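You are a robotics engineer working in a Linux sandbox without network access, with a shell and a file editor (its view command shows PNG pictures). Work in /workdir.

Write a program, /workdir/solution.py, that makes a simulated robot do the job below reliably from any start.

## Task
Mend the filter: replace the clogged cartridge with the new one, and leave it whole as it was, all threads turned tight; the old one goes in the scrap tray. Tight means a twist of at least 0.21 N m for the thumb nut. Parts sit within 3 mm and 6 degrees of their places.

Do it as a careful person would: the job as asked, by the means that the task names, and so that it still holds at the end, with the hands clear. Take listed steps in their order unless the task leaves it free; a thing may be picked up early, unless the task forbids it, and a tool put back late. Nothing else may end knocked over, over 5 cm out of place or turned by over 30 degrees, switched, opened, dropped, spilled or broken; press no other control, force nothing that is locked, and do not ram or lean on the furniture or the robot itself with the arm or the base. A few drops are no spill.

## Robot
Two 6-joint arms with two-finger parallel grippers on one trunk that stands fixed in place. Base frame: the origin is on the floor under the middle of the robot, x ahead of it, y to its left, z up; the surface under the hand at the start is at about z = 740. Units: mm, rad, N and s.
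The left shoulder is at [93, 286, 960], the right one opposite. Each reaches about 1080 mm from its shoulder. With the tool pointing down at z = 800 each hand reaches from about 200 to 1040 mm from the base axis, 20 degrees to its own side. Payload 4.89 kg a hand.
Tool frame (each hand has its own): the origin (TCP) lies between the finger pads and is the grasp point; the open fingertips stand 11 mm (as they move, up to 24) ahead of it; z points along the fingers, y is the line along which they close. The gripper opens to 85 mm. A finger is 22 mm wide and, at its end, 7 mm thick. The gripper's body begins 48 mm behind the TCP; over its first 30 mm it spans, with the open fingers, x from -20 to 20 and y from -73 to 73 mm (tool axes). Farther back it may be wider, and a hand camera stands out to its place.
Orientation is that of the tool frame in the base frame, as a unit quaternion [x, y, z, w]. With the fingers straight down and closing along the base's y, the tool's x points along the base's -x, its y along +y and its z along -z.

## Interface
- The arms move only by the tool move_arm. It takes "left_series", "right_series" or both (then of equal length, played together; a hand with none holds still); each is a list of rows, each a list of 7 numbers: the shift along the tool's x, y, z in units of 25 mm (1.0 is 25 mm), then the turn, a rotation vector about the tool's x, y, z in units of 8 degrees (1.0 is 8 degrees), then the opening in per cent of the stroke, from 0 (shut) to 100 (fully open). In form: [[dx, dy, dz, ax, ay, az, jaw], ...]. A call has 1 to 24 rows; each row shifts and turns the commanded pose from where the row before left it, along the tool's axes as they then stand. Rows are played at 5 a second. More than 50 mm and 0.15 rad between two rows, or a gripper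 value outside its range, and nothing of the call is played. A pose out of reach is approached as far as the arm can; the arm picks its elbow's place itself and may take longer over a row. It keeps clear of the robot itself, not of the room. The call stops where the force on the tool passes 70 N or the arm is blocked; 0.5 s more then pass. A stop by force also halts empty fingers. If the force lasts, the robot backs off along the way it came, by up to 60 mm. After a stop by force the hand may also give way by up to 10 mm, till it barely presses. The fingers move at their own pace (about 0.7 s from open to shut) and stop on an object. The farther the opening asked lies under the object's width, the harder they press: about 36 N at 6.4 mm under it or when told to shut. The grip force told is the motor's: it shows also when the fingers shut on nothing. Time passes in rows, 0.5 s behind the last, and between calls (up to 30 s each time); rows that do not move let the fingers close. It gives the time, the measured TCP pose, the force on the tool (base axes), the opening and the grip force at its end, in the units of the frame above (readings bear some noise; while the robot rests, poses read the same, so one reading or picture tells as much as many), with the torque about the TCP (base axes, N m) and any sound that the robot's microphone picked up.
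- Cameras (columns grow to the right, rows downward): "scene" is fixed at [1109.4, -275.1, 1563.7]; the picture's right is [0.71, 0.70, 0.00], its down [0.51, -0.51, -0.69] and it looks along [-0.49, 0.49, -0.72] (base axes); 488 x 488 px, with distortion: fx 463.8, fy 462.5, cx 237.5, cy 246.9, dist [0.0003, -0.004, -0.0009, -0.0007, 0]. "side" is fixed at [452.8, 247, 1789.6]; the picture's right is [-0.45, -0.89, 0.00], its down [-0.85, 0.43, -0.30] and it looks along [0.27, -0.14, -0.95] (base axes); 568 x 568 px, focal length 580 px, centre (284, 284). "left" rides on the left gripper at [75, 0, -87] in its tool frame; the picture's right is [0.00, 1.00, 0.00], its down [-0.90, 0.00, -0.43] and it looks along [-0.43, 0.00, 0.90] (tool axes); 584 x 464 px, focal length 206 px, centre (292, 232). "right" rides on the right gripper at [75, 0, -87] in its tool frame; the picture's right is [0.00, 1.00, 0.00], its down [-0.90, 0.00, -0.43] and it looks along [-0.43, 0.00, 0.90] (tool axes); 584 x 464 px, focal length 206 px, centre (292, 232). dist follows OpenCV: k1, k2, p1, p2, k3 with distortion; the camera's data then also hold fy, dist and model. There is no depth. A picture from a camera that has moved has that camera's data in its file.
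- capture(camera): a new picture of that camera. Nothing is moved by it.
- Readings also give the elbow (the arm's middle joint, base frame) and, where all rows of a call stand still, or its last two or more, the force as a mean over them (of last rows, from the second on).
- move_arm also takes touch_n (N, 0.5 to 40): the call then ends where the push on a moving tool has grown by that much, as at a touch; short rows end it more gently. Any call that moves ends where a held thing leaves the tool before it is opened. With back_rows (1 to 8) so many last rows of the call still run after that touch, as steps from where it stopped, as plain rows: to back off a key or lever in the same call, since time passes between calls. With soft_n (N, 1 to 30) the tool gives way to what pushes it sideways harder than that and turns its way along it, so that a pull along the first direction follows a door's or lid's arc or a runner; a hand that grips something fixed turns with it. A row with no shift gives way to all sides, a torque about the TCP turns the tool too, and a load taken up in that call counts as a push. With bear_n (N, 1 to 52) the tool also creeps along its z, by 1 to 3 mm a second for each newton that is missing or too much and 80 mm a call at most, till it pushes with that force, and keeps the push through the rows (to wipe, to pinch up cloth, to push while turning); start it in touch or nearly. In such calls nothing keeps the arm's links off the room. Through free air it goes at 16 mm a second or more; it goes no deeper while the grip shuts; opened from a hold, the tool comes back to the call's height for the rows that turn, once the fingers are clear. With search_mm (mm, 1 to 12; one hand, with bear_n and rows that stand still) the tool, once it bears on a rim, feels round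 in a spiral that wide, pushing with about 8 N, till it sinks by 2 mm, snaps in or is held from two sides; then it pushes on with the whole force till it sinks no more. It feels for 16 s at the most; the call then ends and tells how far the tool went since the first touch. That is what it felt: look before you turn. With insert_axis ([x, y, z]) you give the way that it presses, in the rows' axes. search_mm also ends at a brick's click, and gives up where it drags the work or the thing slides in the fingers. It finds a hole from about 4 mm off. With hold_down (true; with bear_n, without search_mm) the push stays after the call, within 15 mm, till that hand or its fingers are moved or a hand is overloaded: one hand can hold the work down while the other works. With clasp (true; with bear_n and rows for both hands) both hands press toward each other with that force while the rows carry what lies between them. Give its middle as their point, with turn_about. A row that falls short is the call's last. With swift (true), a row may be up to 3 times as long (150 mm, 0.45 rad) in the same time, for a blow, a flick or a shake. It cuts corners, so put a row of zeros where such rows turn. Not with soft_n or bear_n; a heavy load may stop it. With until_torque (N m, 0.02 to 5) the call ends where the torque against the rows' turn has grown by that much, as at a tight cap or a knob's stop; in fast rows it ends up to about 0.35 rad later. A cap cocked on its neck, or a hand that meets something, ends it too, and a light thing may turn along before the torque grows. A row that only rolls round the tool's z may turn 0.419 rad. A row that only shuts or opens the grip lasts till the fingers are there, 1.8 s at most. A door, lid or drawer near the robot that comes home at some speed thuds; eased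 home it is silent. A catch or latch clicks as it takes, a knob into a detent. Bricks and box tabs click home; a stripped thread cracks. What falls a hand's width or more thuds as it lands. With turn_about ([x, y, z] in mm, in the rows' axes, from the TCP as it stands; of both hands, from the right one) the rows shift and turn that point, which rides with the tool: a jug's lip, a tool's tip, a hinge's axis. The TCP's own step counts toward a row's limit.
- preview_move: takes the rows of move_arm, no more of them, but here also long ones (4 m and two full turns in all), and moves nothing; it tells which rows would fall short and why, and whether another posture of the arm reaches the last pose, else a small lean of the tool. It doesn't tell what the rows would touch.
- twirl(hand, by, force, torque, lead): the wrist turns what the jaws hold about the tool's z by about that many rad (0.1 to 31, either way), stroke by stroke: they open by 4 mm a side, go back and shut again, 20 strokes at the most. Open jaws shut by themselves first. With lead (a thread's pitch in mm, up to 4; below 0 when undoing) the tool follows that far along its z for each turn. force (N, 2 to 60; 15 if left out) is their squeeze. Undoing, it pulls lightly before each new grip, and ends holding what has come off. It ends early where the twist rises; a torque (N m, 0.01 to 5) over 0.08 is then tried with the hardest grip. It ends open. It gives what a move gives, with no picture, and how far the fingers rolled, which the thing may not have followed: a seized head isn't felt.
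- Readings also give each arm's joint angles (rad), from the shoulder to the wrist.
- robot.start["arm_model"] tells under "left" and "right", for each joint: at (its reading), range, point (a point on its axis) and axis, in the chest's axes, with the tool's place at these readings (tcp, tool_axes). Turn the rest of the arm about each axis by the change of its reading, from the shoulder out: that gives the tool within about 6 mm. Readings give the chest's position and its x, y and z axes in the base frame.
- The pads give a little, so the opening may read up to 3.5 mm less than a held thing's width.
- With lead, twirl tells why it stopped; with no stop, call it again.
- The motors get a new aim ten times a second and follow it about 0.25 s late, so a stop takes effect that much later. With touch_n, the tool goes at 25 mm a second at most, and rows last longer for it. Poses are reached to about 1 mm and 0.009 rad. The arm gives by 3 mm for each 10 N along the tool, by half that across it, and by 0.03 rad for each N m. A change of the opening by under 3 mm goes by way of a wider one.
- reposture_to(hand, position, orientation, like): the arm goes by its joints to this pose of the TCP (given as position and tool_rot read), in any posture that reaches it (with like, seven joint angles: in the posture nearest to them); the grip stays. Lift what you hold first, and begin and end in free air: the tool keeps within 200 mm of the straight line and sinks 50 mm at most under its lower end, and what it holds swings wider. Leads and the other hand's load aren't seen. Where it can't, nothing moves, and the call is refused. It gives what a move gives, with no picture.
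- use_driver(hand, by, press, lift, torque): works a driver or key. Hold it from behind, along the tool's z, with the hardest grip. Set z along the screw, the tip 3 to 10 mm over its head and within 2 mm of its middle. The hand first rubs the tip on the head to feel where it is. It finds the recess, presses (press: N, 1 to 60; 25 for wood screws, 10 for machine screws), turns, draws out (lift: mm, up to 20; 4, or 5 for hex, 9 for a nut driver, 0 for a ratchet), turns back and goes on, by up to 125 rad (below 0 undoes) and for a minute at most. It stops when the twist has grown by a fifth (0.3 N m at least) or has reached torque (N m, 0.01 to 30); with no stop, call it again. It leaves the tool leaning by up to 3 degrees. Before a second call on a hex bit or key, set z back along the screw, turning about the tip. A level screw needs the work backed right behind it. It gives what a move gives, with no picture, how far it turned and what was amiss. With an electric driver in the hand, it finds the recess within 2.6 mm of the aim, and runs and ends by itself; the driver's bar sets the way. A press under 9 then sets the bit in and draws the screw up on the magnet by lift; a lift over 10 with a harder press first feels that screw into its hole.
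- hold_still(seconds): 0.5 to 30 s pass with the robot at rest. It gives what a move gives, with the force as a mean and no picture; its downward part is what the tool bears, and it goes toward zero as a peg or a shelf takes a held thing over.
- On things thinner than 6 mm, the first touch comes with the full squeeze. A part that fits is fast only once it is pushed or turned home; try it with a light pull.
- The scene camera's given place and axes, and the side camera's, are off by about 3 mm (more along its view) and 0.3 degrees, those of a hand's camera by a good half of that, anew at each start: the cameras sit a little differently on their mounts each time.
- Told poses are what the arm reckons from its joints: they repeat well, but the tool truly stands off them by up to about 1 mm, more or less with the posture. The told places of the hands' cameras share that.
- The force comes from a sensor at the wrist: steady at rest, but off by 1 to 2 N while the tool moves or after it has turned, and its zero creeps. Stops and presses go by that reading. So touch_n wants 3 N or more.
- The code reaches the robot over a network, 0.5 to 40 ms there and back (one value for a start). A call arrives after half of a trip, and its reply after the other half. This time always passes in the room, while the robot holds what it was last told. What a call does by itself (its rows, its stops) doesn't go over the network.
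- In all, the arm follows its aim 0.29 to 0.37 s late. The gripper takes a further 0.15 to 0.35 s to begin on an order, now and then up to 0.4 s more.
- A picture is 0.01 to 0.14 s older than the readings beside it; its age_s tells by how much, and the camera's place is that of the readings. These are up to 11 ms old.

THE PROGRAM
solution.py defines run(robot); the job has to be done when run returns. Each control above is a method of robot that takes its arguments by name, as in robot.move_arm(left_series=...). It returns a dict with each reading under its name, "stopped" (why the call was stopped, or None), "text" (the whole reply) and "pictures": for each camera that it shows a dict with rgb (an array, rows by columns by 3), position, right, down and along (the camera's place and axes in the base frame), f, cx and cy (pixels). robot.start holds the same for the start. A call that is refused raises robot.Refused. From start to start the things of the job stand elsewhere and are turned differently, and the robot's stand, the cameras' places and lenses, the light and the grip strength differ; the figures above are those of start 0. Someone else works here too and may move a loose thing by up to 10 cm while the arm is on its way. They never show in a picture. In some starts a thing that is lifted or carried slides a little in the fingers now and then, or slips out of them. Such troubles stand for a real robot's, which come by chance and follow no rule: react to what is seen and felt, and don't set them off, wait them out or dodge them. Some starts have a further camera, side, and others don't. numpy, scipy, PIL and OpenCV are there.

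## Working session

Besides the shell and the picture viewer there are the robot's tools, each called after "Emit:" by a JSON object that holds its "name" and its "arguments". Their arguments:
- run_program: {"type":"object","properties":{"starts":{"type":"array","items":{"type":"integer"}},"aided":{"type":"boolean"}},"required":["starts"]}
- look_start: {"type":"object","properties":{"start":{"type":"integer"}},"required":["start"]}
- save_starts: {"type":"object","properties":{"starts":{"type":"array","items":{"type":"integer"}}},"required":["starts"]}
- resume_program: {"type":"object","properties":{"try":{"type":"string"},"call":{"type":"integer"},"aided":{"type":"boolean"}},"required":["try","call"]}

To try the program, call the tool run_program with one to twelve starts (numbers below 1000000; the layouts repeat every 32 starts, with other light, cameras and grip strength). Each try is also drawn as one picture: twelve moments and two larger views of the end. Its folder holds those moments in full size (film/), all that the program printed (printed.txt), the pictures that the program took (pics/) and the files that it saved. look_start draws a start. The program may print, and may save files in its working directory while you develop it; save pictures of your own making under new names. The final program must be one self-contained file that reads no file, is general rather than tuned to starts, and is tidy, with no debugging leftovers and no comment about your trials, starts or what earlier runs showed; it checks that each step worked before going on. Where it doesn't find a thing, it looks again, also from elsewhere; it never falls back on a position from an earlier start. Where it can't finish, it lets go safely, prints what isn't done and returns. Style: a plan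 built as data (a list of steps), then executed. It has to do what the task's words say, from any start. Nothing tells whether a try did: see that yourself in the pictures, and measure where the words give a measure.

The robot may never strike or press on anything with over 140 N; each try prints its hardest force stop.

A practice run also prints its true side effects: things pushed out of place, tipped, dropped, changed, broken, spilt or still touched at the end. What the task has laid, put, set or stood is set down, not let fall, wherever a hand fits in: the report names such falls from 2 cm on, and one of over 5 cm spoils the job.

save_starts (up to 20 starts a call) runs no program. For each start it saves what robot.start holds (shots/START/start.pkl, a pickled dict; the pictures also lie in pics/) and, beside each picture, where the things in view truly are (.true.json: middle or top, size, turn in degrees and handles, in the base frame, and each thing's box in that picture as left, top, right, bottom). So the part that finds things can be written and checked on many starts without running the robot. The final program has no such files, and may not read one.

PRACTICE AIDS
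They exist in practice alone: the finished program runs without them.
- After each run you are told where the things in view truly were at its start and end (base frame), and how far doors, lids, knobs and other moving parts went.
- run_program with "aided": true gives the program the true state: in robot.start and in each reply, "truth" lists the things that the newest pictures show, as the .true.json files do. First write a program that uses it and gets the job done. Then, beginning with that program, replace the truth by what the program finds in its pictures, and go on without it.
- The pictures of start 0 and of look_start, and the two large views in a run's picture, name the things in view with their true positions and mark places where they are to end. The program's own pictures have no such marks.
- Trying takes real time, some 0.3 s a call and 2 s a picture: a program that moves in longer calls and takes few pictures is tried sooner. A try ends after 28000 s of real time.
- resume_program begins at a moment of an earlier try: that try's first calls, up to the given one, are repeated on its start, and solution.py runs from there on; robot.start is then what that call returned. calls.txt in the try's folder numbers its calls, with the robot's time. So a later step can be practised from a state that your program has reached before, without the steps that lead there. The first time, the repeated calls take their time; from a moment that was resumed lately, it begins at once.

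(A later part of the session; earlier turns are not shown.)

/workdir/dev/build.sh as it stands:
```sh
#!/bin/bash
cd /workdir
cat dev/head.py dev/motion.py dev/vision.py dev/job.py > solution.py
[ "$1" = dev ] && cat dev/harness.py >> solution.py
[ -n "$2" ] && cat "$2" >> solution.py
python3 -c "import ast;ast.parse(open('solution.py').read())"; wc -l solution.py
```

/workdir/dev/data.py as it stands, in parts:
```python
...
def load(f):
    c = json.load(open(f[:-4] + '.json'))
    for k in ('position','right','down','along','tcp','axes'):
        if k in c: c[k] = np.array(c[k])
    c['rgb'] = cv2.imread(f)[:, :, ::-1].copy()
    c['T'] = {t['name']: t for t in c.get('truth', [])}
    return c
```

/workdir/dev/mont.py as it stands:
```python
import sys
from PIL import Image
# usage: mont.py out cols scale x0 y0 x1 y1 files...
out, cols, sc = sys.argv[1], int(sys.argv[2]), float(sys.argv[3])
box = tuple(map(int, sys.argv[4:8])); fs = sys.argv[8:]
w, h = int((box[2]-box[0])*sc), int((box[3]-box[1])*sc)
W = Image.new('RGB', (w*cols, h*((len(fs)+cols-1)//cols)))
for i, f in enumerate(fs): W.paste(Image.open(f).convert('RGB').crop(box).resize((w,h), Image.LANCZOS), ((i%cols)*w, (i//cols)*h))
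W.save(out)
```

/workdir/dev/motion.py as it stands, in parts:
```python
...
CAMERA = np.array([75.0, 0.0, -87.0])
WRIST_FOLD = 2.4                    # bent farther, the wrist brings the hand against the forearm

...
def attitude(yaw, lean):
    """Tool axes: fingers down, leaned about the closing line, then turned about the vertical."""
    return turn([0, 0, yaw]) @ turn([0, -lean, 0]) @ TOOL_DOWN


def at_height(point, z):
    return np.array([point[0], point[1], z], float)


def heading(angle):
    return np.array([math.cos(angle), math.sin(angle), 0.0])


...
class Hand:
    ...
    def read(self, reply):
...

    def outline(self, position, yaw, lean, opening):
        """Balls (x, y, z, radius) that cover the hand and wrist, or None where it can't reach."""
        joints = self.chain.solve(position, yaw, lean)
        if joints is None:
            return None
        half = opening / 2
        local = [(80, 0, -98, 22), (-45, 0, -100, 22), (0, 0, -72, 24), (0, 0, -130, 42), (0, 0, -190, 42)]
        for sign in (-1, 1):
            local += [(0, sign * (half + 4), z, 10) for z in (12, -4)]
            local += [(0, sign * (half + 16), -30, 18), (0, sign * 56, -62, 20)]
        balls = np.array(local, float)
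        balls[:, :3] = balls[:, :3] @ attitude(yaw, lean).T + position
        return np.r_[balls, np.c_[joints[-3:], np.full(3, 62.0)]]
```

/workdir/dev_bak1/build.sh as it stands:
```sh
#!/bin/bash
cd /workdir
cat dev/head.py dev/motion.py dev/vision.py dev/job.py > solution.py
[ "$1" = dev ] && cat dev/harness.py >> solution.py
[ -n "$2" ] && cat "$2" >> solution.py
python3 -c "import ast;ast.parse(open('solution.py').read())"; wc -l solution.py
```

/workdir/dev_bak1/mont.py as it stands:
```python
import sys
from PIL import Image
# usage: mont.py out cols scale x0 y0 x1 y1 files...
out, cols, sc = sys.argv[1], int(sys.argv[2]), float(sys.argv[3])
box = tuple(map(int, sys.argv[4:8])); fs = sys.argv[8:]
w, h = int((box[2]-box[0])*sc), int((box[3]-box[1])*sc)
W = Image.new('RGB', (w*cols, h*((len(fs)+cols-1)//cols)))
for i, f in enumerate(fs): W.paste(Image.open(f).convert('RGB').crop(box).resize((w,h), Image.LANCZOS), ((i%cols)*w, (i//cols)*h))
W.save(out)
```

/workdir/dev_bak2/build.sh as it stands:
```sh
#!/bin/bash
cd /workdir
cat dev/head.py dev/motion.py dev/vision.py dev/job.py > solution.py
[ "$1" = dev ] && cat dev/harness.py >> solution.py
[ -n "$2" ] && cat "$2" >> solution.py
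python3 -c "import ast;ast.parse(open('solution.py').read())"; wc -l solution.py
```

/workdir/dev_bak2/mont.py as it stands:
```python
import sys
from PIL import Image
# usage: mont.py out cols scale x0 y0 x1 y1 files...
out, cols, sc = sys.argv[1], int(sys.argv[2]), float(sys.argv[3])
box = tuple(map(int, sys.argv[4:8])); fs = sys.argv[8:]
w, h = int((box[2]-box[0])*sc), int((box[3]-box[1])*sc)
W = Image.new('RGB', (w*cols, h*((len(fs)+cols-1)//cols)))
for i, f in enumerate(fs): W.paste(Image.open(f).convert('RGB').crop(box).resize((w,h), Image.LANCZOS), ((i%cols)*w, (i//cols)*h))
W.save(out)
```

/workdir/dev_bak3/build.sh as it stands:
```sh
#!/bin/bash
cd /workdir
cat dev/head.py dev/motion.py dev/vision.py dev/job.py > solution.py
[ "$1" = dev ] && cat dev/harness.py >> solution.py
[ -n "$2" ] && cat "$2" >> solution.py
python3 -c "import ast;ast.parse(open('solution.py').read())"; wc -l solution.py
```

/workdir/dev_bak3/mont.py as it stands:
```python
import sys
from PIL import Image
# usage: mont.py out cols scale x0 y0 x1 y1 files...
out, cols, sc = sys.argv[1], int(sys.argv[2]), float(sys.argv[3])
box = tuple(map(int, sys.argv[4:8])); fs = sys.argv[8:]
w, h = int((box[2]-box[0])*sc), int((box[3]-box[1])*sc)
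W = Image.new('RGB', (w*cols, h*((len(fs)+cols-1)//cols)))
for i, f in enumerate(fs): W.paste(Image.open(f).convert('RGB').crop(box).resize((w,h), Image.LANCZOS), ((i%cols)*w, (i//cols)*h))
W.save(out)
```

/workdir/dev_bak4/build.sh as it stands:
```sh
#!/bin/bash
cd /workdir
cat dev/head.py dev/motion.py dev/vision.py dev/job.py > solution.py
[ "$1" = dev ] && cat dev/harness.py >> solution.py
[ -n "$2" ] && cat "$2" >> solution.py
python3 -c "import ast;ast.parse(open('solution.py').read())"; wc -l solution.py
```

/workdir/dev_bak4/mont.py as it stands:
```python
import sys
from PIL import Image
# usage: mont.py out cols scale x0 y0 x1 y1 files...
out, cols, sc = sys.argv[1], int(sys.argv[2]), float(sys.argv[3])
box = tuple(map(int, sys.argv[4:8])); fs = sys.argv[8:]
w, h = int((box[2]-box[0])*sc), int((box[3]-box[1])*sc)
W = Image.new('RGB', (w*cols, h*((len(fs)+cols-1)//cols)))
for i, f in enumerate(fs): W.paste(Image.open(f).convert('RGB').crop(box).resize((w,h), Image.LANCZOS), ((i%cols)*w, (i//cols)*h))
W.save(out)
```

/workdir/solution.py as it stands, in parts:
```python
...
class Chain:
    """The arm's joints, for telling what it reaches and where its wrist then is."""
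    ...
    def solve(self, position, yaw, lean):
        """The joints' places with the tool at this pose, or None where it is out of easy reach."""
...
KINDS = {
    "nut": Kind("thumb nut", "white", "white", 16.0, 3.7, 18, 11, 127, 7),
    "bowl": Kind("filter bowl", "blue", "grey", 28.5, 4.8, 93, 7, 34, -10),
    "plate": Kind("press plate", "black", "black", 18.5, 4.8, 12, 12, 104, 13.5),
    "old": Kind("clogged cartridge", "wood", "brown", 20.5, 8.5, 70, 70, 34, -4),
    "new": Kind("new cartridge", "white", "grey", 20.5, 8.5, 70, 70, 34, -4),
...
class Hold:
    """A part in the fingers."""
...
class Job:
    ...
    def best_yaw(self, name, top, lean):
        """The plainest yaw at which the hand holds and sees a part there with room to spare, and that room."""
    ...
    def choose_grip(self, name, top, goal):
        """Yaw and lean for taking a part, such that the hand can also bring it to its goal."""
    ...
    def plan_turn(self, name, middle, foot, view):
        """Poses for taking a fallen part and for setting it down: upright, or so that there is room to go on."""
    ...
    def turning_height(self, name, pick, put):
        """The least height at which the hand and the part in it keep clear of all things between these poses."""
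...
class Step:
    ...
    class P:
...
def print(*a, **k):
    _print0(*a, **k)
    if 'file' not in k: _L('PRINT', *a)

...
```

Emit:
{"name": "run_program", "arguments": {"starts": [24,56,57,58,63,47,48,41], "aided": true}}

```text
start 24: the program ran to its end; ended at 955 s after 346 calls; force stops 0; side effects: none; picture: runs/032_start24/film.png
truly, at the start (base frame, mm): new cartridge middle [1000.0, -81.0, 775.0], turned -19.0 degrees; press plate middle [860.0, 100.0, 850.0], turned -90.0 degrees; filter bowl middle [860.0, 100.0, 820.0], turned -90.0 degrees; thumb nut middle [860.0, 100.0, 876.0], turned -90.0 degrees; clogged cartridge middle [860.0, 100.0, 809.0], turned -90.0 degrees; scrap top [815.0, -174.0, 744.0], turned -95.0 degrees; scrap tray middle [815.0, -174.0, 755.0], turned -95.0 degrees
truly, at the end (base frame, mm): new cartridge middle [860.0, 99.0, 809.0], turned 5.0 degrees; press plate middle [859.0, 100.0, 850.0], turned -90.0 degrees; filter bowl middle [860.0, 100.0, 820.0], turned -90.0 degrees; thumb nut middle [860.0, 100.0, 876.0], turned -120.0 degrees; clogged cartridge middle [813.0, -176.0, 779.0], turned -105.0 degrees; scrap top [815.0, -174.0, 744.0], turned -95.0 degrees
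BLOCKED stopped in row 2 (left hand): the arm was blocked (forearm on something outside); the commanded pose [998.2 -68.3 826.5]
put the new cartridge on the filter: the fingers met something at the new cartridge
BLOCKED stopped in row 2 (left hand): the arm was blocked (forearm on something outside); the commanded pose [996.6 -68.1 823.1]
put the new cartridge on the filter: the fingers met something at the new cartridge
BLOCKED stopped in row 2 (left hand): the arm was blocked (forearm on something outside); the commanded pose [997.9 -66.3 820.1]
put the new cartridge on the filter: the fingers met something at the new cartridge
put the new cartridge on the filter: the fingers met something at the new cartridge
BLOCKED stopped in row 3 (left hand): the arm was blocked; the commanded pose is now the measured one [999.2 -78.4 817.5]
put the new cartridge on the filter: the fingers met something at the new cartridge
BLOCKED stopped in row 3 (left hand): the arm was blocked; the commanded pose is now the measured one [998.9 -78.3 815.5]
put the new cartridge on the filter: the fingers met something at the new cartridge
BLOCKED stopped in row 1 (left hand): the arm was blocked (forearm on something outside); the commanded pose [995.  -67.  808.4]
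The filter is mended.

start 56: the program ran to its end; ended at 1103 s after 413 calls; force stops 0; side effects: none; picture: runs/032_start56/film.png
truly, at the start (base frame, mm): new cartridge middle [1000.0, -81.0, 775.0], turned -19.0 degrees; press plate middle [860.0, 100.0, 850.0], turned -90.0 degrees; filter bowl middle [860.0, 100.0, 820.0], turned -90.0 degrees; thumb nut middle [860.0, 100.0, 876.0], turned -90.0 degrees; clogged cartridge middle [860.0, 100.0, 809.0], turned -90.0 degrees; scrap top [815.0, -174.0, 744.0], turned -95.0 degrees
truly, at the end (base frame, mm): new cartridge middle [859.0, 100.0, 809.0], turned 4.0 degrees; press plate middle [861.0, 100.0, 850.0], turned -90.0 degrees; filter bowl middle [860.0, 100.0, 820.0], turned -90.0 degrees; thumb nut middle [860.0, 100.0, 876.0], turned -120.0 degrees; clogged cartridge middle [819.0, -175.0, 779.0], turned -105.0 degrees; scrap top [815.0, -174.0, 744.0], turned -95.0 degrees
BLOCKED stopped in row 2 (left hand): the arm was blocked (forearm on something outside); the commanded pose [998.  -67.7 819.3]
put the new cartridge on the filter: the fingers met something at the new cartridge
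BLOCKED stopped in row 2 (left hand): the arm was blocked (forearm on something outside); the commanded pose [1002.3  -76.4  818.5]
put the new cartridge on the filter: the fingers met something at the new cartridge
put the new cartridge on the filter: the fingers met something at the new cartridge
BLOCKED stopped in row 2 (left hand): the arm was blocked (forearm on something outside); the commanded pose [998.5 -67.9 820.7]
put the new cartridge on the filter: the fingers met something at the new cartridge
BLOCKED stopped in row 2 (left hand): the arm was blocked; the commanded pose is now the measured one [996.3 -67.2 820.3]
put the new cartridge on the filter: the fingers met something at the new cartridge
BLOCKED stopped in row 2 (left hand): the arm was blocked (forearm on something outside); the commanded pose [997.7 -66.2 814. ]
put the new cartridge on the filter: the fingers met something at the new cartridge
put the new cartridge on the filter: the fingers met something at the new cartridge
BLOCKED stopped in row 3 (left hand): the arm was blocked; the commanded pose is now the measured one [1000.   -77.8  817.5]
put the new cartridge on the filter: the fingers met something at the new cartridge
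put the new cartridge on the filter: the fingers met something at the new cartridge
put the new cartridge on the filter: the fingers met something at the new cartridge
BLOCKED stopped in row 3 (left hand): the arm was blocked; the commanded pose is now the measured one [999.6 -77.7 814.6]
BLOCKED stopped in row 1 (left hand): the arm was blocked (forearm on something outside); the commanded pose [995.9 -66.  807.2]
BLOCKED stopped in row 1 (left hand): the arm was blocked (forearm on something outside); the commanded pose [999.1 -76.6 806.5]
The filter is mended.

start 57: the program ran to its end; ended at 823 s after 292 calls; force stops 0; side effects: none; picture: runs/032_start57/film.png
truly, at the start (base frame, mm): new cartridge middle [897.0, 67.0, 775.0], turned 83.0 degrees; press plate middle [860.0, 200.0, 850.0], turned -90.0 degrees; filter bowl middle [860.0, 200.0, 820.0], turned -90.0 degrees; thumb nut middle [860.0, 200.0, 876.0], turned -90.0 degrees; clogged cartridge middle [860.0, 200.0, 809.0], turned -90.0 degrees; scrap top [1019.0, -77.0, 744.0], turned 166.0 degrees
truly, at the end (base frame, mm): new cartridge middle [861.0, 200.0, 809.0], turned 83.0 degrees; press plate middle [859.0, 200.0, 850.0], turned -90.0 degrees; filter bowl middle [860.0, 200.0, 820.0], turned -90.0 degrees; thumb nut middle [860.0, 200.0, 876.0], turned -122.0 degrees; clogged cartridge middle [1024.0, -78.0, 779.0], turned -90.0 degrees; scrap top [1019.0, -77.0, 744.0], turned 166.0 degrees
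The filter is mended.

start 58: the program ran to its end; ended at 767 s after 271 calls; force stops 0; side effects: none; picture: runs/032_start58/film.png
truly, at the start (base frame, mm): new cartridge middle [964.0, 176.0, 775.0], turned 153.0 degrees; press plate middle [860.0, 150.0, 850.0], turned -90.0 degrees; filter bowl middle [860.0, 150.0, 820.0], turned -90.0 degrees; thumb nut middle [860.0, 150.0, 876.0], turned -90.0 degrees; clogged cartridge middle [860.0, 150.0, 809.0], turned -90.0 degrees; scrap top [818.0, -141.0, 744.0], turned -55.0 degrees
truly, at the end (base frame, mm): new cartridge middle [859.0, 150.0, 809.0], turned 168.0 degrees; press plate middle [859.0, 150.0, 850.0], turned -108.0 degrees; filter bowl middle [860.0, 150.0, 820.0], turned -90.0 degrees; thumb nut middle [860.0, 150.0, 876.0], turned -117.0 degrees; clogged cartridge middle [821.0, -144.0, 779.0], turned -90.0 degrees; scrap top [818.0, -141.0, 744.0], turned -55.0 degrees
put the press plate on the filter: the press plate isn't where it was
The filter is mended.

start 63: the program ran to its end; ended at 804 s after 284 calls; force stops 0; side effects: none; picture: runs/032_start63/film.png
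truly, at the start (base frame, mm): new cartridge middle [820.0, -70.0, 775.0], turned -75.0 degrees; filter bowl middle [860.0, 100.0, 820.0], turned -90.0 degrees; thumb nut middle [860.0, 100.0, 876.0], turned -90.0 degrees; clogged cartridge middle [860.0, 100.0, 809.0], turned -90.0 degrees; scrap top [868.0, -240.0, 744.0], turned -111.0 degrees
truly, at the end (base frame, mm): new cartridge middle [859.0, 100.0, 809.0], turned -75.0 degrees; filter bowl middle [860.0, 100.0, 820.0], turned -90.0 degrees; thumb nut middle [860.0, 100.0, 876.0], turned -120.0 degrees; clogged cartridge middle [892.0, -248.0, 779.0], turned -135.0 degrees; scrap top [868.0, -240.0, 744.0], turned -111.0 degrees
put the filter bowl aside: the filter bowl slipped out of the fingers
The filter is mended.

start 47: the program ran to its end; ended at 748 s after 271 calls; force stops 0; side effects: none; picture: runs/032_start47/film.png
truly, at the start (base frame, mm): new cartridge middle [921.0, -54.0, 775.0], turned -22.0 degrees; press plate middle [860.0, 150.0, 850.0], turned -90.0 degrees; filter bowl middle [860.0, 150.0, 820.0], turned -90.0 degrees; thumb nut middle [860.0, 150.0, 876.0], turned -90.0 degrees; clogged cartridge middle [860.0, 150.0, 809.0], turned -90.0 degrees; scrap top [787.0, -97.0, 744.0], turned -77.0 degrees; scrap tray middle [787.0, -97.0, 755.0], turned -77.0 degrees
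truly, at the end (base frame, mm): new cartridge middle [861.0, 150.0, 809.0], turned -6.0 degrees; press plate middle [859.0, 150.0, 850.0], turned -90.0 degrees; filter bowl middle [860.0, 150.0, 820.0], turned -90.0 degrees; thumb nut middle [860.0, 150.0, 876.0], turned -119.0 degrees; clogged cartridge middle [789.0, -96.0, 779.0], turned -90.0 degrees; scrap top [787.0, -97.0, 744.0], turned -77.0 degrees
The filter is mended.

start 48: the program ran to its end; ended at 803 s after 273 calls; force stops 0; side effects: none; picture: runs/032_start48/film.png
truly, at the start (base frame, mm): new cartridge middle [969.0, 37.0, 775.0], turned -98.0 degrees; press plate middle [860.0, 100.0, 850.0], turned -90.0 degrees; filter bowl middle [860.0, 100.0, 820.0], turned -90.0 degrees; thumb nut middle [860.0, 100.0, 876.0], turned -90.0 degrees; clogged cartridge middle [860.0, 100.0, 809.0], turned -90.0 degrees; scrap top [887.0, -94.0, 744.0], turned -52.0 degrees
truly, at the end (base frame, mm): new cartridge middle [859.0, 100.0, 809.0], turned -105.0 degrees; press plate middle [859.0, 100.0, 850.0], turned -90.0 degrees; filter bowl middle [860.0, 100.0, 820.0], turned -90.0 degrees; thumb nut middle [860.0, 100.0, 876.0], turned -120.0 degrees; clogged cartridge middle [889.0, -95.0, 779.0], turned -90.0 degrees; scrap top [887.0, -94.0, 744.0], turned -52.0 degrees
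put the new cartridge on the filter: the new cartridge isn't where it was
The filter is mended.

start 41: the program ran to its end; ended at 770 s after 273 calls; force stops 0; side effects: none; picture: runs/032_start41/film.png
truly, at the start (base frame, mm): new cartridge middle [808.0, 223.0, 775.0], turned 59.0 degrees; press plate middle [910.0, 200.0, 850.0], turned -90.0 degrees; filter bowl middle [910.0, 200.0, 820.0], turned -90.0 degrees; thumb nut middle [910.0, 200.0, 876.0], turned -90.0 degrees; clogged cartridge middle [910.0, 200.0, 809.0], turned -90.0 degrees; scrap top [774.0, -78.0, 744.0], turned -52.0 degrees
truly, at the end (base frame, mm): new cartridge middle [910.0, 200.0, 809.0], turned 59.0 degrees; press plate middle [910.0, 200.0, 850.0], turned 28.0 degrees; filter bowl middle [911.0, 200.0, 820.0], turned -90.0 degrees; thumb nut middle [910.0, 200.0, 876.0], turned -118.0 degrees; clogged cartridge middle [775.0, -79.0, 779.0], turned -90.0 degrees; scrap top [774.0, -78.0, 744.0], turned -52.0 degrees
put the press plate on the filter: the press plate isn't where it was
The filter is mended.
```

```bash
cd /workdir; grep -n -A60 "scrap old" runs/032_start24/log.txt | cut -c1-220 | head -70; ls runs/032_start24/film runs/032_start56/film
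```

```text
55:[ 418.0] scrap old  -> None
56-[ 421.8]  look v030 l [929.9 -27.  933.8] [120. -25.] 
57-[ 421.8]  spot new [997.9 -82.1 810.4]  -> [999.8 -82.1 810.4] err [-0.2 -1.1  0.4] tilt 0
58-[ 421.8]  choose_grip new [999.8 -82.1 810.4] rod  -> [-30.  50.]
59-[ 437.3]  look v031 l [999.1 -82.3 848.8] [-30.  50.] 
60-[ 440.8]  stopped: stopped in row 2 (left hand): the arm was blocked (forearm on something outside); the commanded pose is now the measured one [998.2 -68.3 826.5]
61-[ 440.8]  PRINT BLOCKED stopped in row 2 (left hand): the arm was blocked (forearm on something outside); the commanded pose [998.2 -68.3 826.5]
62-[ 440.8] PRINT put the new cartridge on the filter: the fingers met something at the new cartridge
63-[ 453.9]  look v032 l [931.7 -27.1 932.9] [120. -25.] 
64-[ 453.9]  spot new [999.8 -82.1 810.4]  -> [999.5 -80.9 810.4] err [-0.5 -0.9  0.4] tilt 0
65-[ 453.9]  choose_grip new [999.5 -80.9 810.4] rod  -> [-30.  50.]
66-[ 469.6]  look v033 l [999.6 -81.  848.1] [-30.  50.] 
67-[ 472.7]  stopped: stopped in row 2 (left hand): the arm was blocked (forearm on something outside); the commanded pose is now the measured one [996.6 -68.1 823.1]
68-[ 472.7]  PRINT BLOCKED stopped in row 2 (left hand): the arm was blocked (forearm on something outside); the commanded pose [996.6 -68.1 823.1]
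69-[ 472.7] PRINT put the new cartridge on the filter: the fingers met something at the new cartridge
70-[ 485.4]  look v034 l [931.6 -25.9 933.8] [120. -25.] 
71-[ 485.4]  spot new [999.5 -80.9 810.4]  -> [999.7 -81.1 810.4] err [ 0.7 -1.1  0.4] tilt 0
72-[ 485.4]  choose_grip new [999.7 -81.1 810.4] rod  -> [-30.  50.]
73-[ 500.9]  look v035 l [999.4 -81.2 848.7] [-30.  50.] 
74-[ 504.1]  stopped: stopped in row 2 (left hand): the arm was blocked (forearm on something outside); the commanded pose is now the measured one [997.9 -66.3 820.1]
75-[ 504.1]  PRINT BLOCKED stopped in row 2 (left hand): the arm was blocked (forearm on something outside); the commanded pose [997.9 -66.3 820.1]
76-[ 504.1] PRINT put the new cartridge on the filter: the fingers met something at the new cartridge
77-[ 517.7]  look v036 l [931.5 -25.3 934.2] [120. -25.] 
78-[ 517.7]  spot new [999.7 -81.1 810.4]  -> [999.4 -80.2 810.4] err [ 0.4 -1.2  0.4] tilt 0
79-[ 517.7]  choose_grip new [999.4 -80.2 810.4] rod  -> [-30.  50.]
80-[ 535.1]  look v037 l [999.1 -79.8 848.3] [-30.  50.] 
81-[ 537.5] PRINT put the new cartridge on the filter: the fingers met something at the new cartridge
82-[ 538.5] stopped: stopped in row 3 (left hand): the arm was blocked; the commanded pose is now the measured one [999.2 -78.4 817.5]
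83-[ 538.5] PRINT BLOCKED stopped in row 3 (left hand): the arm was blocked; the commanded pose is now the measured one [999.2 -78.4 817.5]
84-[ 550.1]  look v038 l [931.5 -25.1 932.9] [120. -25.] 
85-[ 550.1]  spot new [999.4 -80.2 810.4]  -> [999.3 -79.9 810.4] err [ 0.3 -0.9  0.4] tilt 0
86-[ 550.1]  choose_grip new [999.3 -79.9 810.4] rod  -> [-30.  50.]
87-[ 565.7]  look v039 l [999.2 -80.  849.2] [-30.  50.] 
88-[ 568.0] PRINT put the new cartridge on the filter: the fingers met something at the new cartridge
89-[ 569.0] stopped: stopped in row 3 (left hand): the arm was blocked; the commanded pose is now the measured one [998.9 -78.3 815.5]
90-[ 569.0] PRINT BLOCKED stopped in row 3 (left hand): the arm was blocked; the commanded pose is now the measured one [998.9 -78.3 815.5]
91-[ 580.8]  look v040 l [932.  -24.4 933.6] [120. -25.] 
92-[ 580.8]  spot new [999.3 -79.9 810.4]  -> [999.4 -80.  810.4] err [ 0.4 -1.   0.4] tilt 0
93-[ 580.8]  choose_grip new [999.4 -80.  810.4] rod  -> [-30.  50.]
94-[ 597.0]  look v041 l [1000.1  -79.5  848.6] [-30.  50.] 
95-[ 599.3] PRINT put the new cartridge on the filter: the fingers met something at the new cartridge
96-[ 612.3]  look v042 l [931.1 -24.7 933.4] [120. -25.] 
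97-[ 612.3]  spot new [999.4 -80.  810.4]  -> [999.1 -80.3 810.4] err [ 0.1 -1.3  0.4] tilt 0
98-[ 612.3]  choose_grip new [999.1 -80.3 810.4] rod  -> [-30.  50.]
99-[ 627.6]  look v043 l [999.4 -80.6 848.4] [-30.  50.] 
100-[ 632.4]  stopped: stopped in row 1 (left hand): the arm was blocked (forearm on something outside); the commanded pose is now the measured one [995.  -67.  808.4]
101-[ 632.4]  PRINT BLOCKED stopped in row 1 (left hand): the arm was blocked (forearm on something outside); the commanded pose [995.  -67.  808.4]
102-[ 636.5]  look v044 l [999.8 -76.8 808. ] [-30.  50.] new w40.9 slide -2.5 err [-0.1 -0.4  1.9] tilt 0
103-[ 641.4]  look v045 l [999.3 -79.9 966.1] [-30.  50.] new w40.9 slide -2.2 err [-0.6 -0.6  1.8] tilt 0
104-[ 645.5]  look v046 l [858.2  99.7 966.3] [ 0. 50.] new w40.9 slide -2.2 err [-0.5 -0.3  1.9] tilt 0
105-[ 654.5]   look v047 l [858.8  99.7 841.1] [-0. 50.] new w40.9 slide -2.0 err [ 0.1 -0.3  1.5] tilt 0
106-[ 654.5]  sink [859.9  99.9 844.4] 0.0  -> 1.0990191327630328
107-[ 657.4]  release rod  -> None
108-[ 657.4] shift new rod  -> None
109-[ 660.7]  look v048 l [803.7 358.7 934.1] [0. 0.] 
110-[ 660.7]  spot plate [729.6 359.  751.6]  -> [729.7 358.6 752.4] err [ 0.7 -0.4  0.4] tilt 0
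111-[ 660.7]  spot nut [679.3 249.7 758.7]  -> [679.  248.2 758.4] err [-1.  -1.8  0.4] tilt 0
112-[ 660.7]  spot bowl [800.1 249.8 832.4]  -> [799.6 249.9 833.4] err [-0.4 -0.1 -0.1] tilt 0
113-[ 660.7]  choose_grip plate [729.7 358.6 752.4] rod  -> [0. 0.]
114-[ 670.5]  look v049 l [729.7 358.7 790.7] [0. 0.] 
115-[ 674.6]  look v050 l [730.  358.8 766. ] [0. 0.] plate w36.8 slide 0.5 err [ 0.6 -0.1 -0.1] tilt 0
runs/032_start24/film:
00_0s.png
01_18s.png
02_45s.png
03_62s.png
04_146s.png
05_308s.png
06_361s.png
07_453s.png
08_534s.png
09_628s.png
10_838s.png
11_955s.png

runs/032_start56/film:
00_0s.png
01_25s.png
02_47s.png
03_70s.png
04_275s.png
05_325s.png
06_404s.png
07_482s.png
08_596s.png
09_740s.png
10_867s.png
11_1103s.png
```

View /workdir/runs/032_start56/film.png

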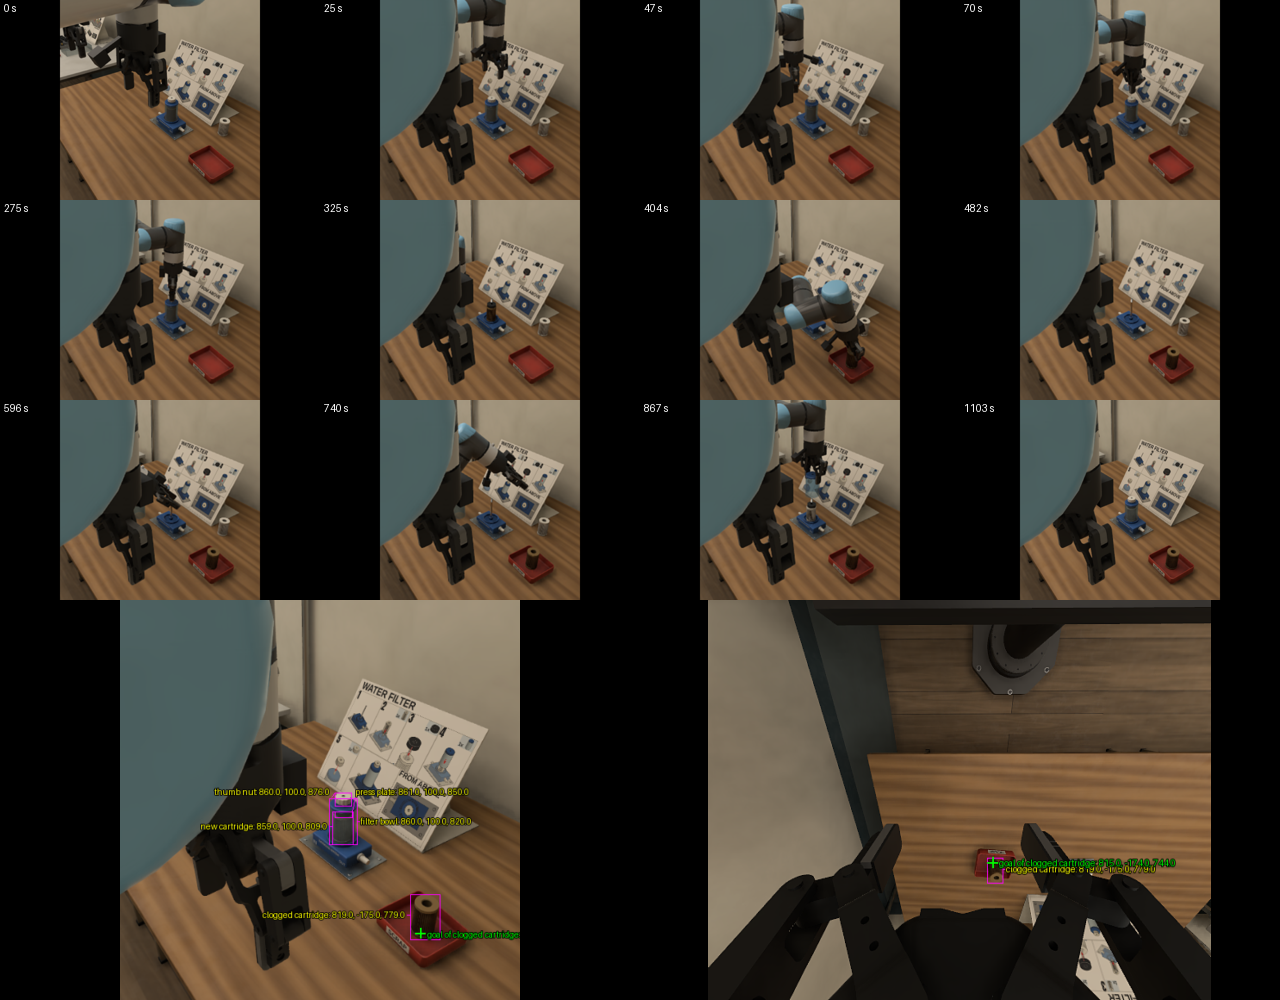

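```bash
cd /workdir && cat > dev/tfore.py <<'E'
import pickle, sys, glob, numpy as np, math
sys.path.insert(0,'/workdir')
import solution as S
np.set_printoptions(precision=0, suppress=True)
for f in sorted(glob.glob('/workdir/shots/*/start.pkl'))[:4]:
    st=pickle.load(open(f,'rb')); c=S.Chain(st,'left')
    print(f, st['chest position'], c.base)
    for z in (848,826,806):
        print(z, c.solve(np.array([999,-81,z*1.]), math.radians(-30), math.radians(50)).tolist() if c.solve(np.array([999,-81,z*1.]), math.radians(-30), math.radians(50)) is not None else None) if 0 else print(z, c.solve(np.array([999,-81,z*1.]), math.radians(-30), math.radians(50)))
    break
print(st['arm_model']['left'])
E
cp solution.py /tmp/s.py; dev/build.sh >/dev/null; python3 dev/tfore.py; ls shots; grep -n "" runs/032_start24/calls.txt | awk '$2>436 && $2<443'
```

```text
/workdir/shots/0/start.pkl [-0.1, 0.1, 960.1] [ 60. 420. 960.]
848 [[  60.  420.  960.]
 [  15.  289.  960.]
 [ 456.  277. 1014.]
 [ 818.  153.  928.]
 [ 777.   33.  928.]
 [ 905.  -27.  939.]]
826 [[ 60. 420. 960.]
 [ 15. 289. 960.]
 [458. 276. 999.]
 [818. 153. 906.]
 [777.  33. 906.]
 [905. -27. 917.]]
806 [[ 60. 420. 960.]
 [ 15. 289. 960.]
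 [459. 276. 984.]
 [818. 153. 886.]
 [777.  33. 886.]
 [905. -27. 897.]]
{'at': [-0.23963, 0.13212, 0.0, 1.4481, 1.58057, 1.5708, -0.23946], 'range': [[-2.96706, 2.96706], [-1.65806, 1.95477], [0.0, 0.0], [0.03491, 2.86234], [-1.15192, 4.76475], [-2.96706, 2.96706], [-3.05433, 3.05433]], 'point': [[60.0, 420.0, 0.0], [92.8, 285.9, 0.0], [92.8, 285.9, 0.0], [116.1, 426.5, 421.3], [496.8, 519.5, 417.6], [527.0, 396.1, 417.6], [624.2, 419.9, 317.6]], 'axis': [[0.0, 0.0, -1.0], [-0.2373, 0.9714, 0.0], [0.0, 0.0, 0.0], [-0.2373, 0.9714, 0.0], [0.2373, -0.9714, 0.0], [0.9714, 0.2373, 0.0002], [-0.0002, 0.0, 1.0]], 'slides': [False, False, False, False, False, False, False], 'tcp': [624.2, 419.9, 175.6], 'tool_axes': [[-1.0, -0.0001, -0.0002], [-0.0001, 1.0, 0.0], [0.0002, 0.0, -1.0]]}
0
1
10
11
12
13
14
15
16
17
18
19
2
20
21
3
4
5
6
7
8
9
147:147 436.2 s move_arm
148:148 437.3 s hold_still
149:149 437.3 s capture
150:150 440.8 s move_arm
151:151 442.4 s move_arm
```

Emit:
{"name": "save_starts", "arguments": {"starts": [24,25,31,56]}}

```text
shots/24: start.pkl, pics/000_scene.true.json, pics/000_right.true.json, pics/000_left.true.json, pics/000_side.true.json
shots/25: start.pkl, pics/000_scene.true.json, pics/000_right.true.json, pics/000_left.true.json, pics/000_side.true.json
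shots/31: start.pkl, pics/000_scene.true.json, pics/000_right.true.json, pics/000_left.true.json, pics/000_side.true.json
shots/56: start.pkl, pics/000_scene.true.json, pics/000_right.true.json, pics/000_left.true.json, pics/000_side.true.json
```

```bash
cd /workdir && cat > dev/tfore.py <<'E'
import pickle, sys, glob, numpy as np, math
sys.path.insert(0,'/workdir')
import solution as S
np.set_printoptions(precision=0, suppress=True)
for n in (24,56):
    st=pickle.load(open(f'/workdir/shots/{n}/start.pkl','rb')); c=S.Chain(st,'left')
    print(n, st['chest position'], c.base)
    for z in (848,836,826,806):
        p=c.solve(np.array([999,-81,z*1.]), math.radians(-30), math.radians(50))
        ax=(p[4]-p[3])/np.linalg.norm(p[4]-p[3]); d=np.array([860,100,883.])-p[3]
        print(z, p[2],p[3],p[4],p[5],'rod top: along',round(d@ax),'radial',round(np.linalg.norm(d-(d@ax)*ax)))
    class R: start=st
    job=S.Job(R()); job.rod=np.array([860.,100]); job.filter_heading=math.pi/2; job.tray=np.array([815,-174.])
    job.place.update(nut='table',bowl='table',plate='table',old='tray')
    job.top.update(nut=np.array([679,249,758.]),bowl=np.array([800,250,833.]),plate=np.array([730,359,752.]),old=np.array([813,-176,814.]))
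    top=np.array([999.8,-82,810.])
    for h in job.hands:
        job.hand=h
        print(h.side,[(round(math.degrees(l)),)+tuple(None if v is None or np.isinf(v) else round(v*k) for v,k in zip(job.best_yaw('new',top,l),(57.3,1))) for l in S.LEANS])
E
python3 dev/tfore.py; python3 dev/mont.py pics/arm.png 2 1.2 0 0 488 488 runs/031_start24/film/08_582s.png runs/032_start24/film/09_628s.png; python3 -c "
from PIL import Image; print(Image.open('runs/031_start24/film/08_582s.png').size)"
```

```text
24 [-0.0, 0.0, 959.8] [ 60. 420. 960.]
848 [ 456.  277. 1014.] [818. 153. 928.] [777.  33. 928.] [905. -27. 939.] rod top: along 37 radial 72
836 [ 457.  277. 1007.] [818. 153. 916.] [777.  33. 916.] [905. -27. 927.] rod top: along 37 radial 65
826 [ 458.  276. 1000.] [818. 153. 906.] [777.  33. 906.] [905. -27. 917.] rod top: along 37 radial 61
806 [459. 276. 984.] [818. 153. 886.] [777.  33. 886.] [905. -26. 897.] rod top: along 37 radial 57
left [(0, None, None), (10, None, None), (20, None, None), (25, None, None), (30, None, None), (35, None, None), (40, None, None), (50, -30, -1)]
right [(0, None, None), (10, None, None), (20, None, None), (25, None, None), (30, 0, 8), (35, 0, 8), (40, 0, 8), (50, 0, 8)]
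56 [0.0, 0.1, 959.9] [ 60. 420. 960.]
848 [ 456.  277. 1014.] [818. 153. 928.] [777.  33. 928.] [905. -27. 939.] rod top: along 36 radial 72
836 [ 457.  277. 1006.] [818. 153. 916.] [777.  33. 916.] [905. -27. 927.] rod top: along 36 radial 65
826 [458. 276. 999.] [818. 153. 906.] [777.  33. 906.] [905. -27. 917.] rod top: along 36 radial 61
806 [459. 276. 984.] [818. 153. 886.] [777.  33. 886.] [905. -27. 897.] rod top: along 36 radial 57
left [(0, None, None), (10, None, None), (20, None, None), (25, None, None), (30, None, None), (35, None, None), (40, None, None), (50, -30, -1)]
right [(0, None, None), (10, None, None), (20, None, None), (25, None, None), (30, 0, 8), (35, 0, 8), (40, 0, 8), (50, 0, 8)]
(640, 400)
```

View /workdir/pics/arm.png

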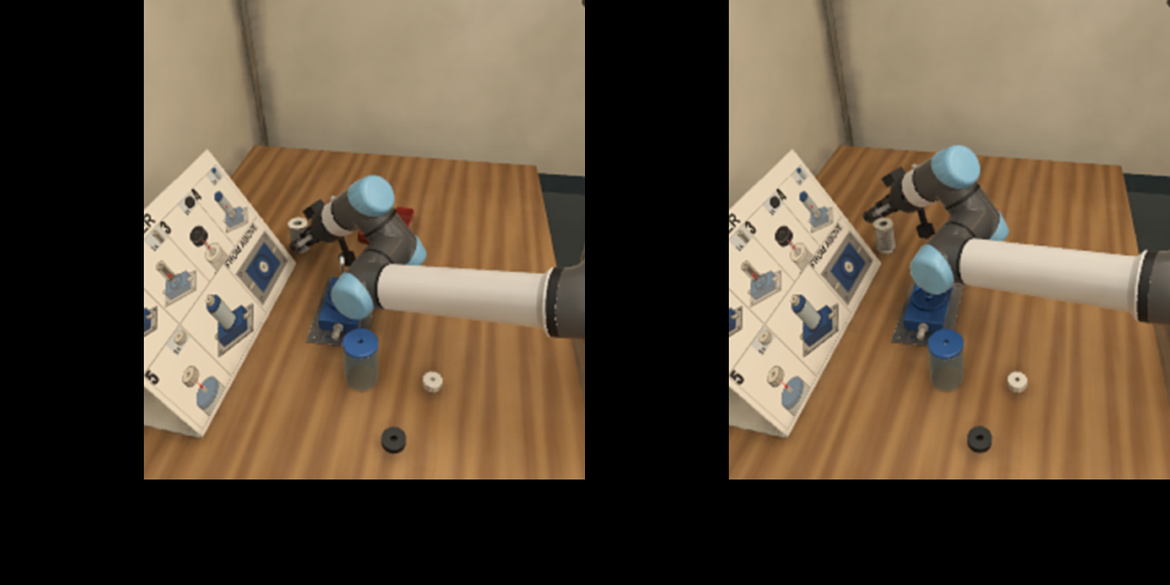

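```bash
cd /workdir && cp solution.py /tmp/before.py && python3 - <<'E'
p='dev/motion.py'; s=open(p).read()
old=s[s.index("    def outline(self"):]
print(old)
new='''    def outline(self, position, yaw, lean, opening):
        """Balls (x, y, z, radius) that cover the hand, wrist and forearm, or None where the arm can't reach."""
        joints = self.chain.solve(position, yaw, lean)
        if joints is None:
            return None
        half, axes = opening / 2, attitude(yaw, lean)
        local = [(80, 0, -98, 22), (-45, 0, -100, 22), (0, 0, -72, 24), (0, 0, -142, 62)]
        for sign in (-1, 1):
            local += [(0, sign * (half + 4), z, 10) for z in (12, -4)]
            local += [(0, sign * (half + 16), -30, 18), (0, sign * 56, -62, 20)]
        balls = np.array(local, float)
        balls[:, :3] = balls[:, :3] @ axes.T + position
        corners = np.r_[joints[-4:-1], [position - WRIST_BACK * axes[:, 2]]]
        arm = np.linspace(corners[:-1], corners[1:], 5).reshape(-1, 3)
        return np.r_[balls, np.c_[arm, np.full(len(arm), ARM_RADIUS)]]
'''
tail=old[old.index("        return np.r_[balls"):].split('\n',1)[1]
s=s.replace(old,new+tail)
a="WRIST_FOLD = 2.4 "
assert s.count(a)==1
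s=s.replace(a,"WRIST_BACK = 242.0                  # the last wrist housing, behind the TCP\nARM_RADIUS = 80.0                   # of the forearm and wrist, with a wide berth: they don't feel a touch\n"+a)
open(p,'w').write(s)
E
dev/build.sh; python3 dev/tfore.py | grep -E "^(left|right)"; cat > dev/tplan.py <<'E'
# feasibility of grips and of righting, before and after, over random places
import pickle, sys, numpy as np, math, importlib.util, json, glob
from multiprocessing import Pool
def load(p,n):
    sp=importlib.util.spec_from_file_location(n,p); m=importlib.util.module_from_spec(sp); sys.modules[n]=m; sp.loader.exec_module(m); return m
A=load('/tmp/before.py','A'); B=load('/workdir/solution.py','B')
st=pickle.load(open('/workdir/shots/24/start.pkl','rb'))
class R: start=st
class V:
    def level(self,c,grid,z):
        ok=((grid[...,0]>330)&(np.abs(grid[...,1]-100)<500)).astype(np.float32); return ok,ok
def case(seed):
    rng=np.random.default_rng(seed)
    rod=np.array([rng.choice([760,810,860,910.]),rng.choice([100,150,200,250.])]); tray=rod+(rng.uniform(-150,100),rng.uniform(-330,-200))
    name=['bowl','new','nut','plate','old'][seed%5]
    others=dict(nut=rod+(-181,150),bowl=rod+(-60,150),plate=rod+(-130,260))
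    while True:
        p=rod+(rng.uniform(-260,100),rng.uniform(-260,260))
        if np.linalg.norm(p-rod)>110 and np.linalg.norm(p-tray)>125 and all(np.linalg.norm(p-o)>85 for k,o in others.items() if k!=name): break
    ang=rng.uniform(0,6.28); out=[]
    for S in (A,B):
        job=S.Job(R()); job.rod=rod; job.tray=tray; job.filter_heading=math.pi/2
        job.place.update(nut='table',bowl='table',plate='table',old='tray',new='rod')
        job.top.update({k:S.at_height(o,740+S.KINDS[k].height) for k,o in others.items()}); job.top['old']=S.at_height(tray,814)
        job.place[name]='table'; r=[]
        try: r.append(tuple(np.degrees(job.choose_grip(name,S.at_height(p,740+S.KINDS[name].height),'tray' if name=='old' else 'rod')).round().astype(int).tolist()))
        except S.Setback: r.append(None)
        job.place[name]='lost'
        try:
            pick,put=job.plan_turn(name,p,S.heading(ang),V()); job.hold=S.Hold(name,np.zeros(3),False); job.hand.position=pick[0]
            r.append((round(math.degrees(pick[2])),round(math.degrees(put[2])),round(job.turning_height(name,pick,put)-740)))
        except S.Setback: r.append(None)
        out.append(r)
    return seed,name,p.round().tolist(),rod.tolist(),out
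if __name__=='__main__':
    with Pool(8) as P: res=P.map(case,range(120))
    for i,t in enumerate(('grip','right')):
        print(t,'feasible before',sum(r[4][0][i] is not None for r in res),'after',sum(r[4][1][i] is not None for r in res),'changed',sum(r[4][0][i]!=r[4][1][i] for r in res))
        for r in res:
            if (r[4][0][i] is None)!=(r[4][1][i] is None) or (i==0 and r[4][0][i]!=r[4][1][i]): print('  ',r[:4],r[4][0][i],r[4][1][i])
E
nproc; time OMP_NUM_THREADS=1 python3 dev/tplan.py
```

```text
    def outline(self, position, yaw, lean, opening):
        """Balls (x, y, z, radius) that cover the hand and wrist, or None where it can't reach."""
        joints = self.chain.solve(position, yaw, lean)
        if joints is None:
            return None
        half = opening / 2
        local = [(80, 0, -98, 22), (-45, 0, -100, 22), (0, 0, -72, 24), (0, 0, -130, 42), (0, 0, -190, 42)]
        for sign in (-1, 1):
            local += [(0, sign * (half + 4), z, 10) for z in (12, -4)]
            local += [(0, sign * (half + 16), -30, 18), (0, sign * 56, -62, 20)]
        balls = np.array(local, float)
        balls[:, :3] = balls[:, :3] @ attitude(yaw, lean).T + position
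        return np.r_[balls, np.c_[joints[-3:], np.full(3, 62.0)]]

1323 solution.py
left [(0, None, None), (10, None, None), (20, None, None), (25, None, None), (30, None, None), (35, None, None), (40, None, None), (50, -30, -29)]
right [(0, None, None), (10, None, None), (20, None, None), (25, None, None), (30, 0, 8), (35, 0, 8), (40, 0, 8), (50, -30, 8)]
left [(0, None, None), (10, None, None), (20, None, None), (25, None, None), (30, None, None), (35, None, None), (40, None, None), (50, -30, -29)]
right [(0, None, None), (10, None, None), (20, None, None), (25, None, None), (30, 0, 8), (35, 0, 8), (40, 0, 8), (50, -30, 8)]
2
grip feasible before 116 after 116 changed 1
   (73, 'plate', [1005.0, 4.0], [910.0, 150.0]) (-15, 35) (0, 50)
right feasible before 113 after 113 changed 3
real	0m26.933s
user	0m51.719s
sys	0m0.152s
```

```bash
cd /workdir && diff /tmp/before.py solution.py; dev/build.sh dev
```

```text
21a22,23
> WRIST_BACK = 242.0                  # the last wrist housing, behind the TCP
> ARM_RADIUS = 80.0                   # of the forearm and wrist, with a wide berth: they don't feel a touch
232c234
<         """Balls (x, y, z, radius) that cover the hand and wrist, or None where it can't reach."""
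---
>         """Balls (x, y, z, radius) that cover the hand, wrist and forearm, or None where the arm can't reach."""
236,237c238,239
<         half = opening / 2
<         local = [(80, 0, -98, 22), (-45, 0, -100, 22), (0, 0, -72, 24), (0, 0, -130, 42), (0, 0, -190, 42)]
---
>         half, axes = opening / 2, attitude(yaw, lean)
>         local = [(80, 0, -98, 22), (-45, 0, -100, 22), (0, 0, -72, 24), (0, 0, -142, 62)]
242,243c244,247
<         balls[:, :3] = balls[:, :3] @ attitude(yaw, lean).T + position
<         return np.r_[balls, np.c_[joints[-3:], np.full(3, 62.0)]]
---
>         balls[:, :3] = balls[:, :3] @ axes.T + position
>         corners = np.r_[joints[-4:-1], [position - WRIST_BACK * axes[:, 2]]]
>         arm = np.linspace(corners[:-1], corners[1:], 5).reshape(-1, 3)
>         return np.r_[balls, np.c_[arm, np.full(len(arm), ARM_RADIUS)]]
1402 solution.py
```

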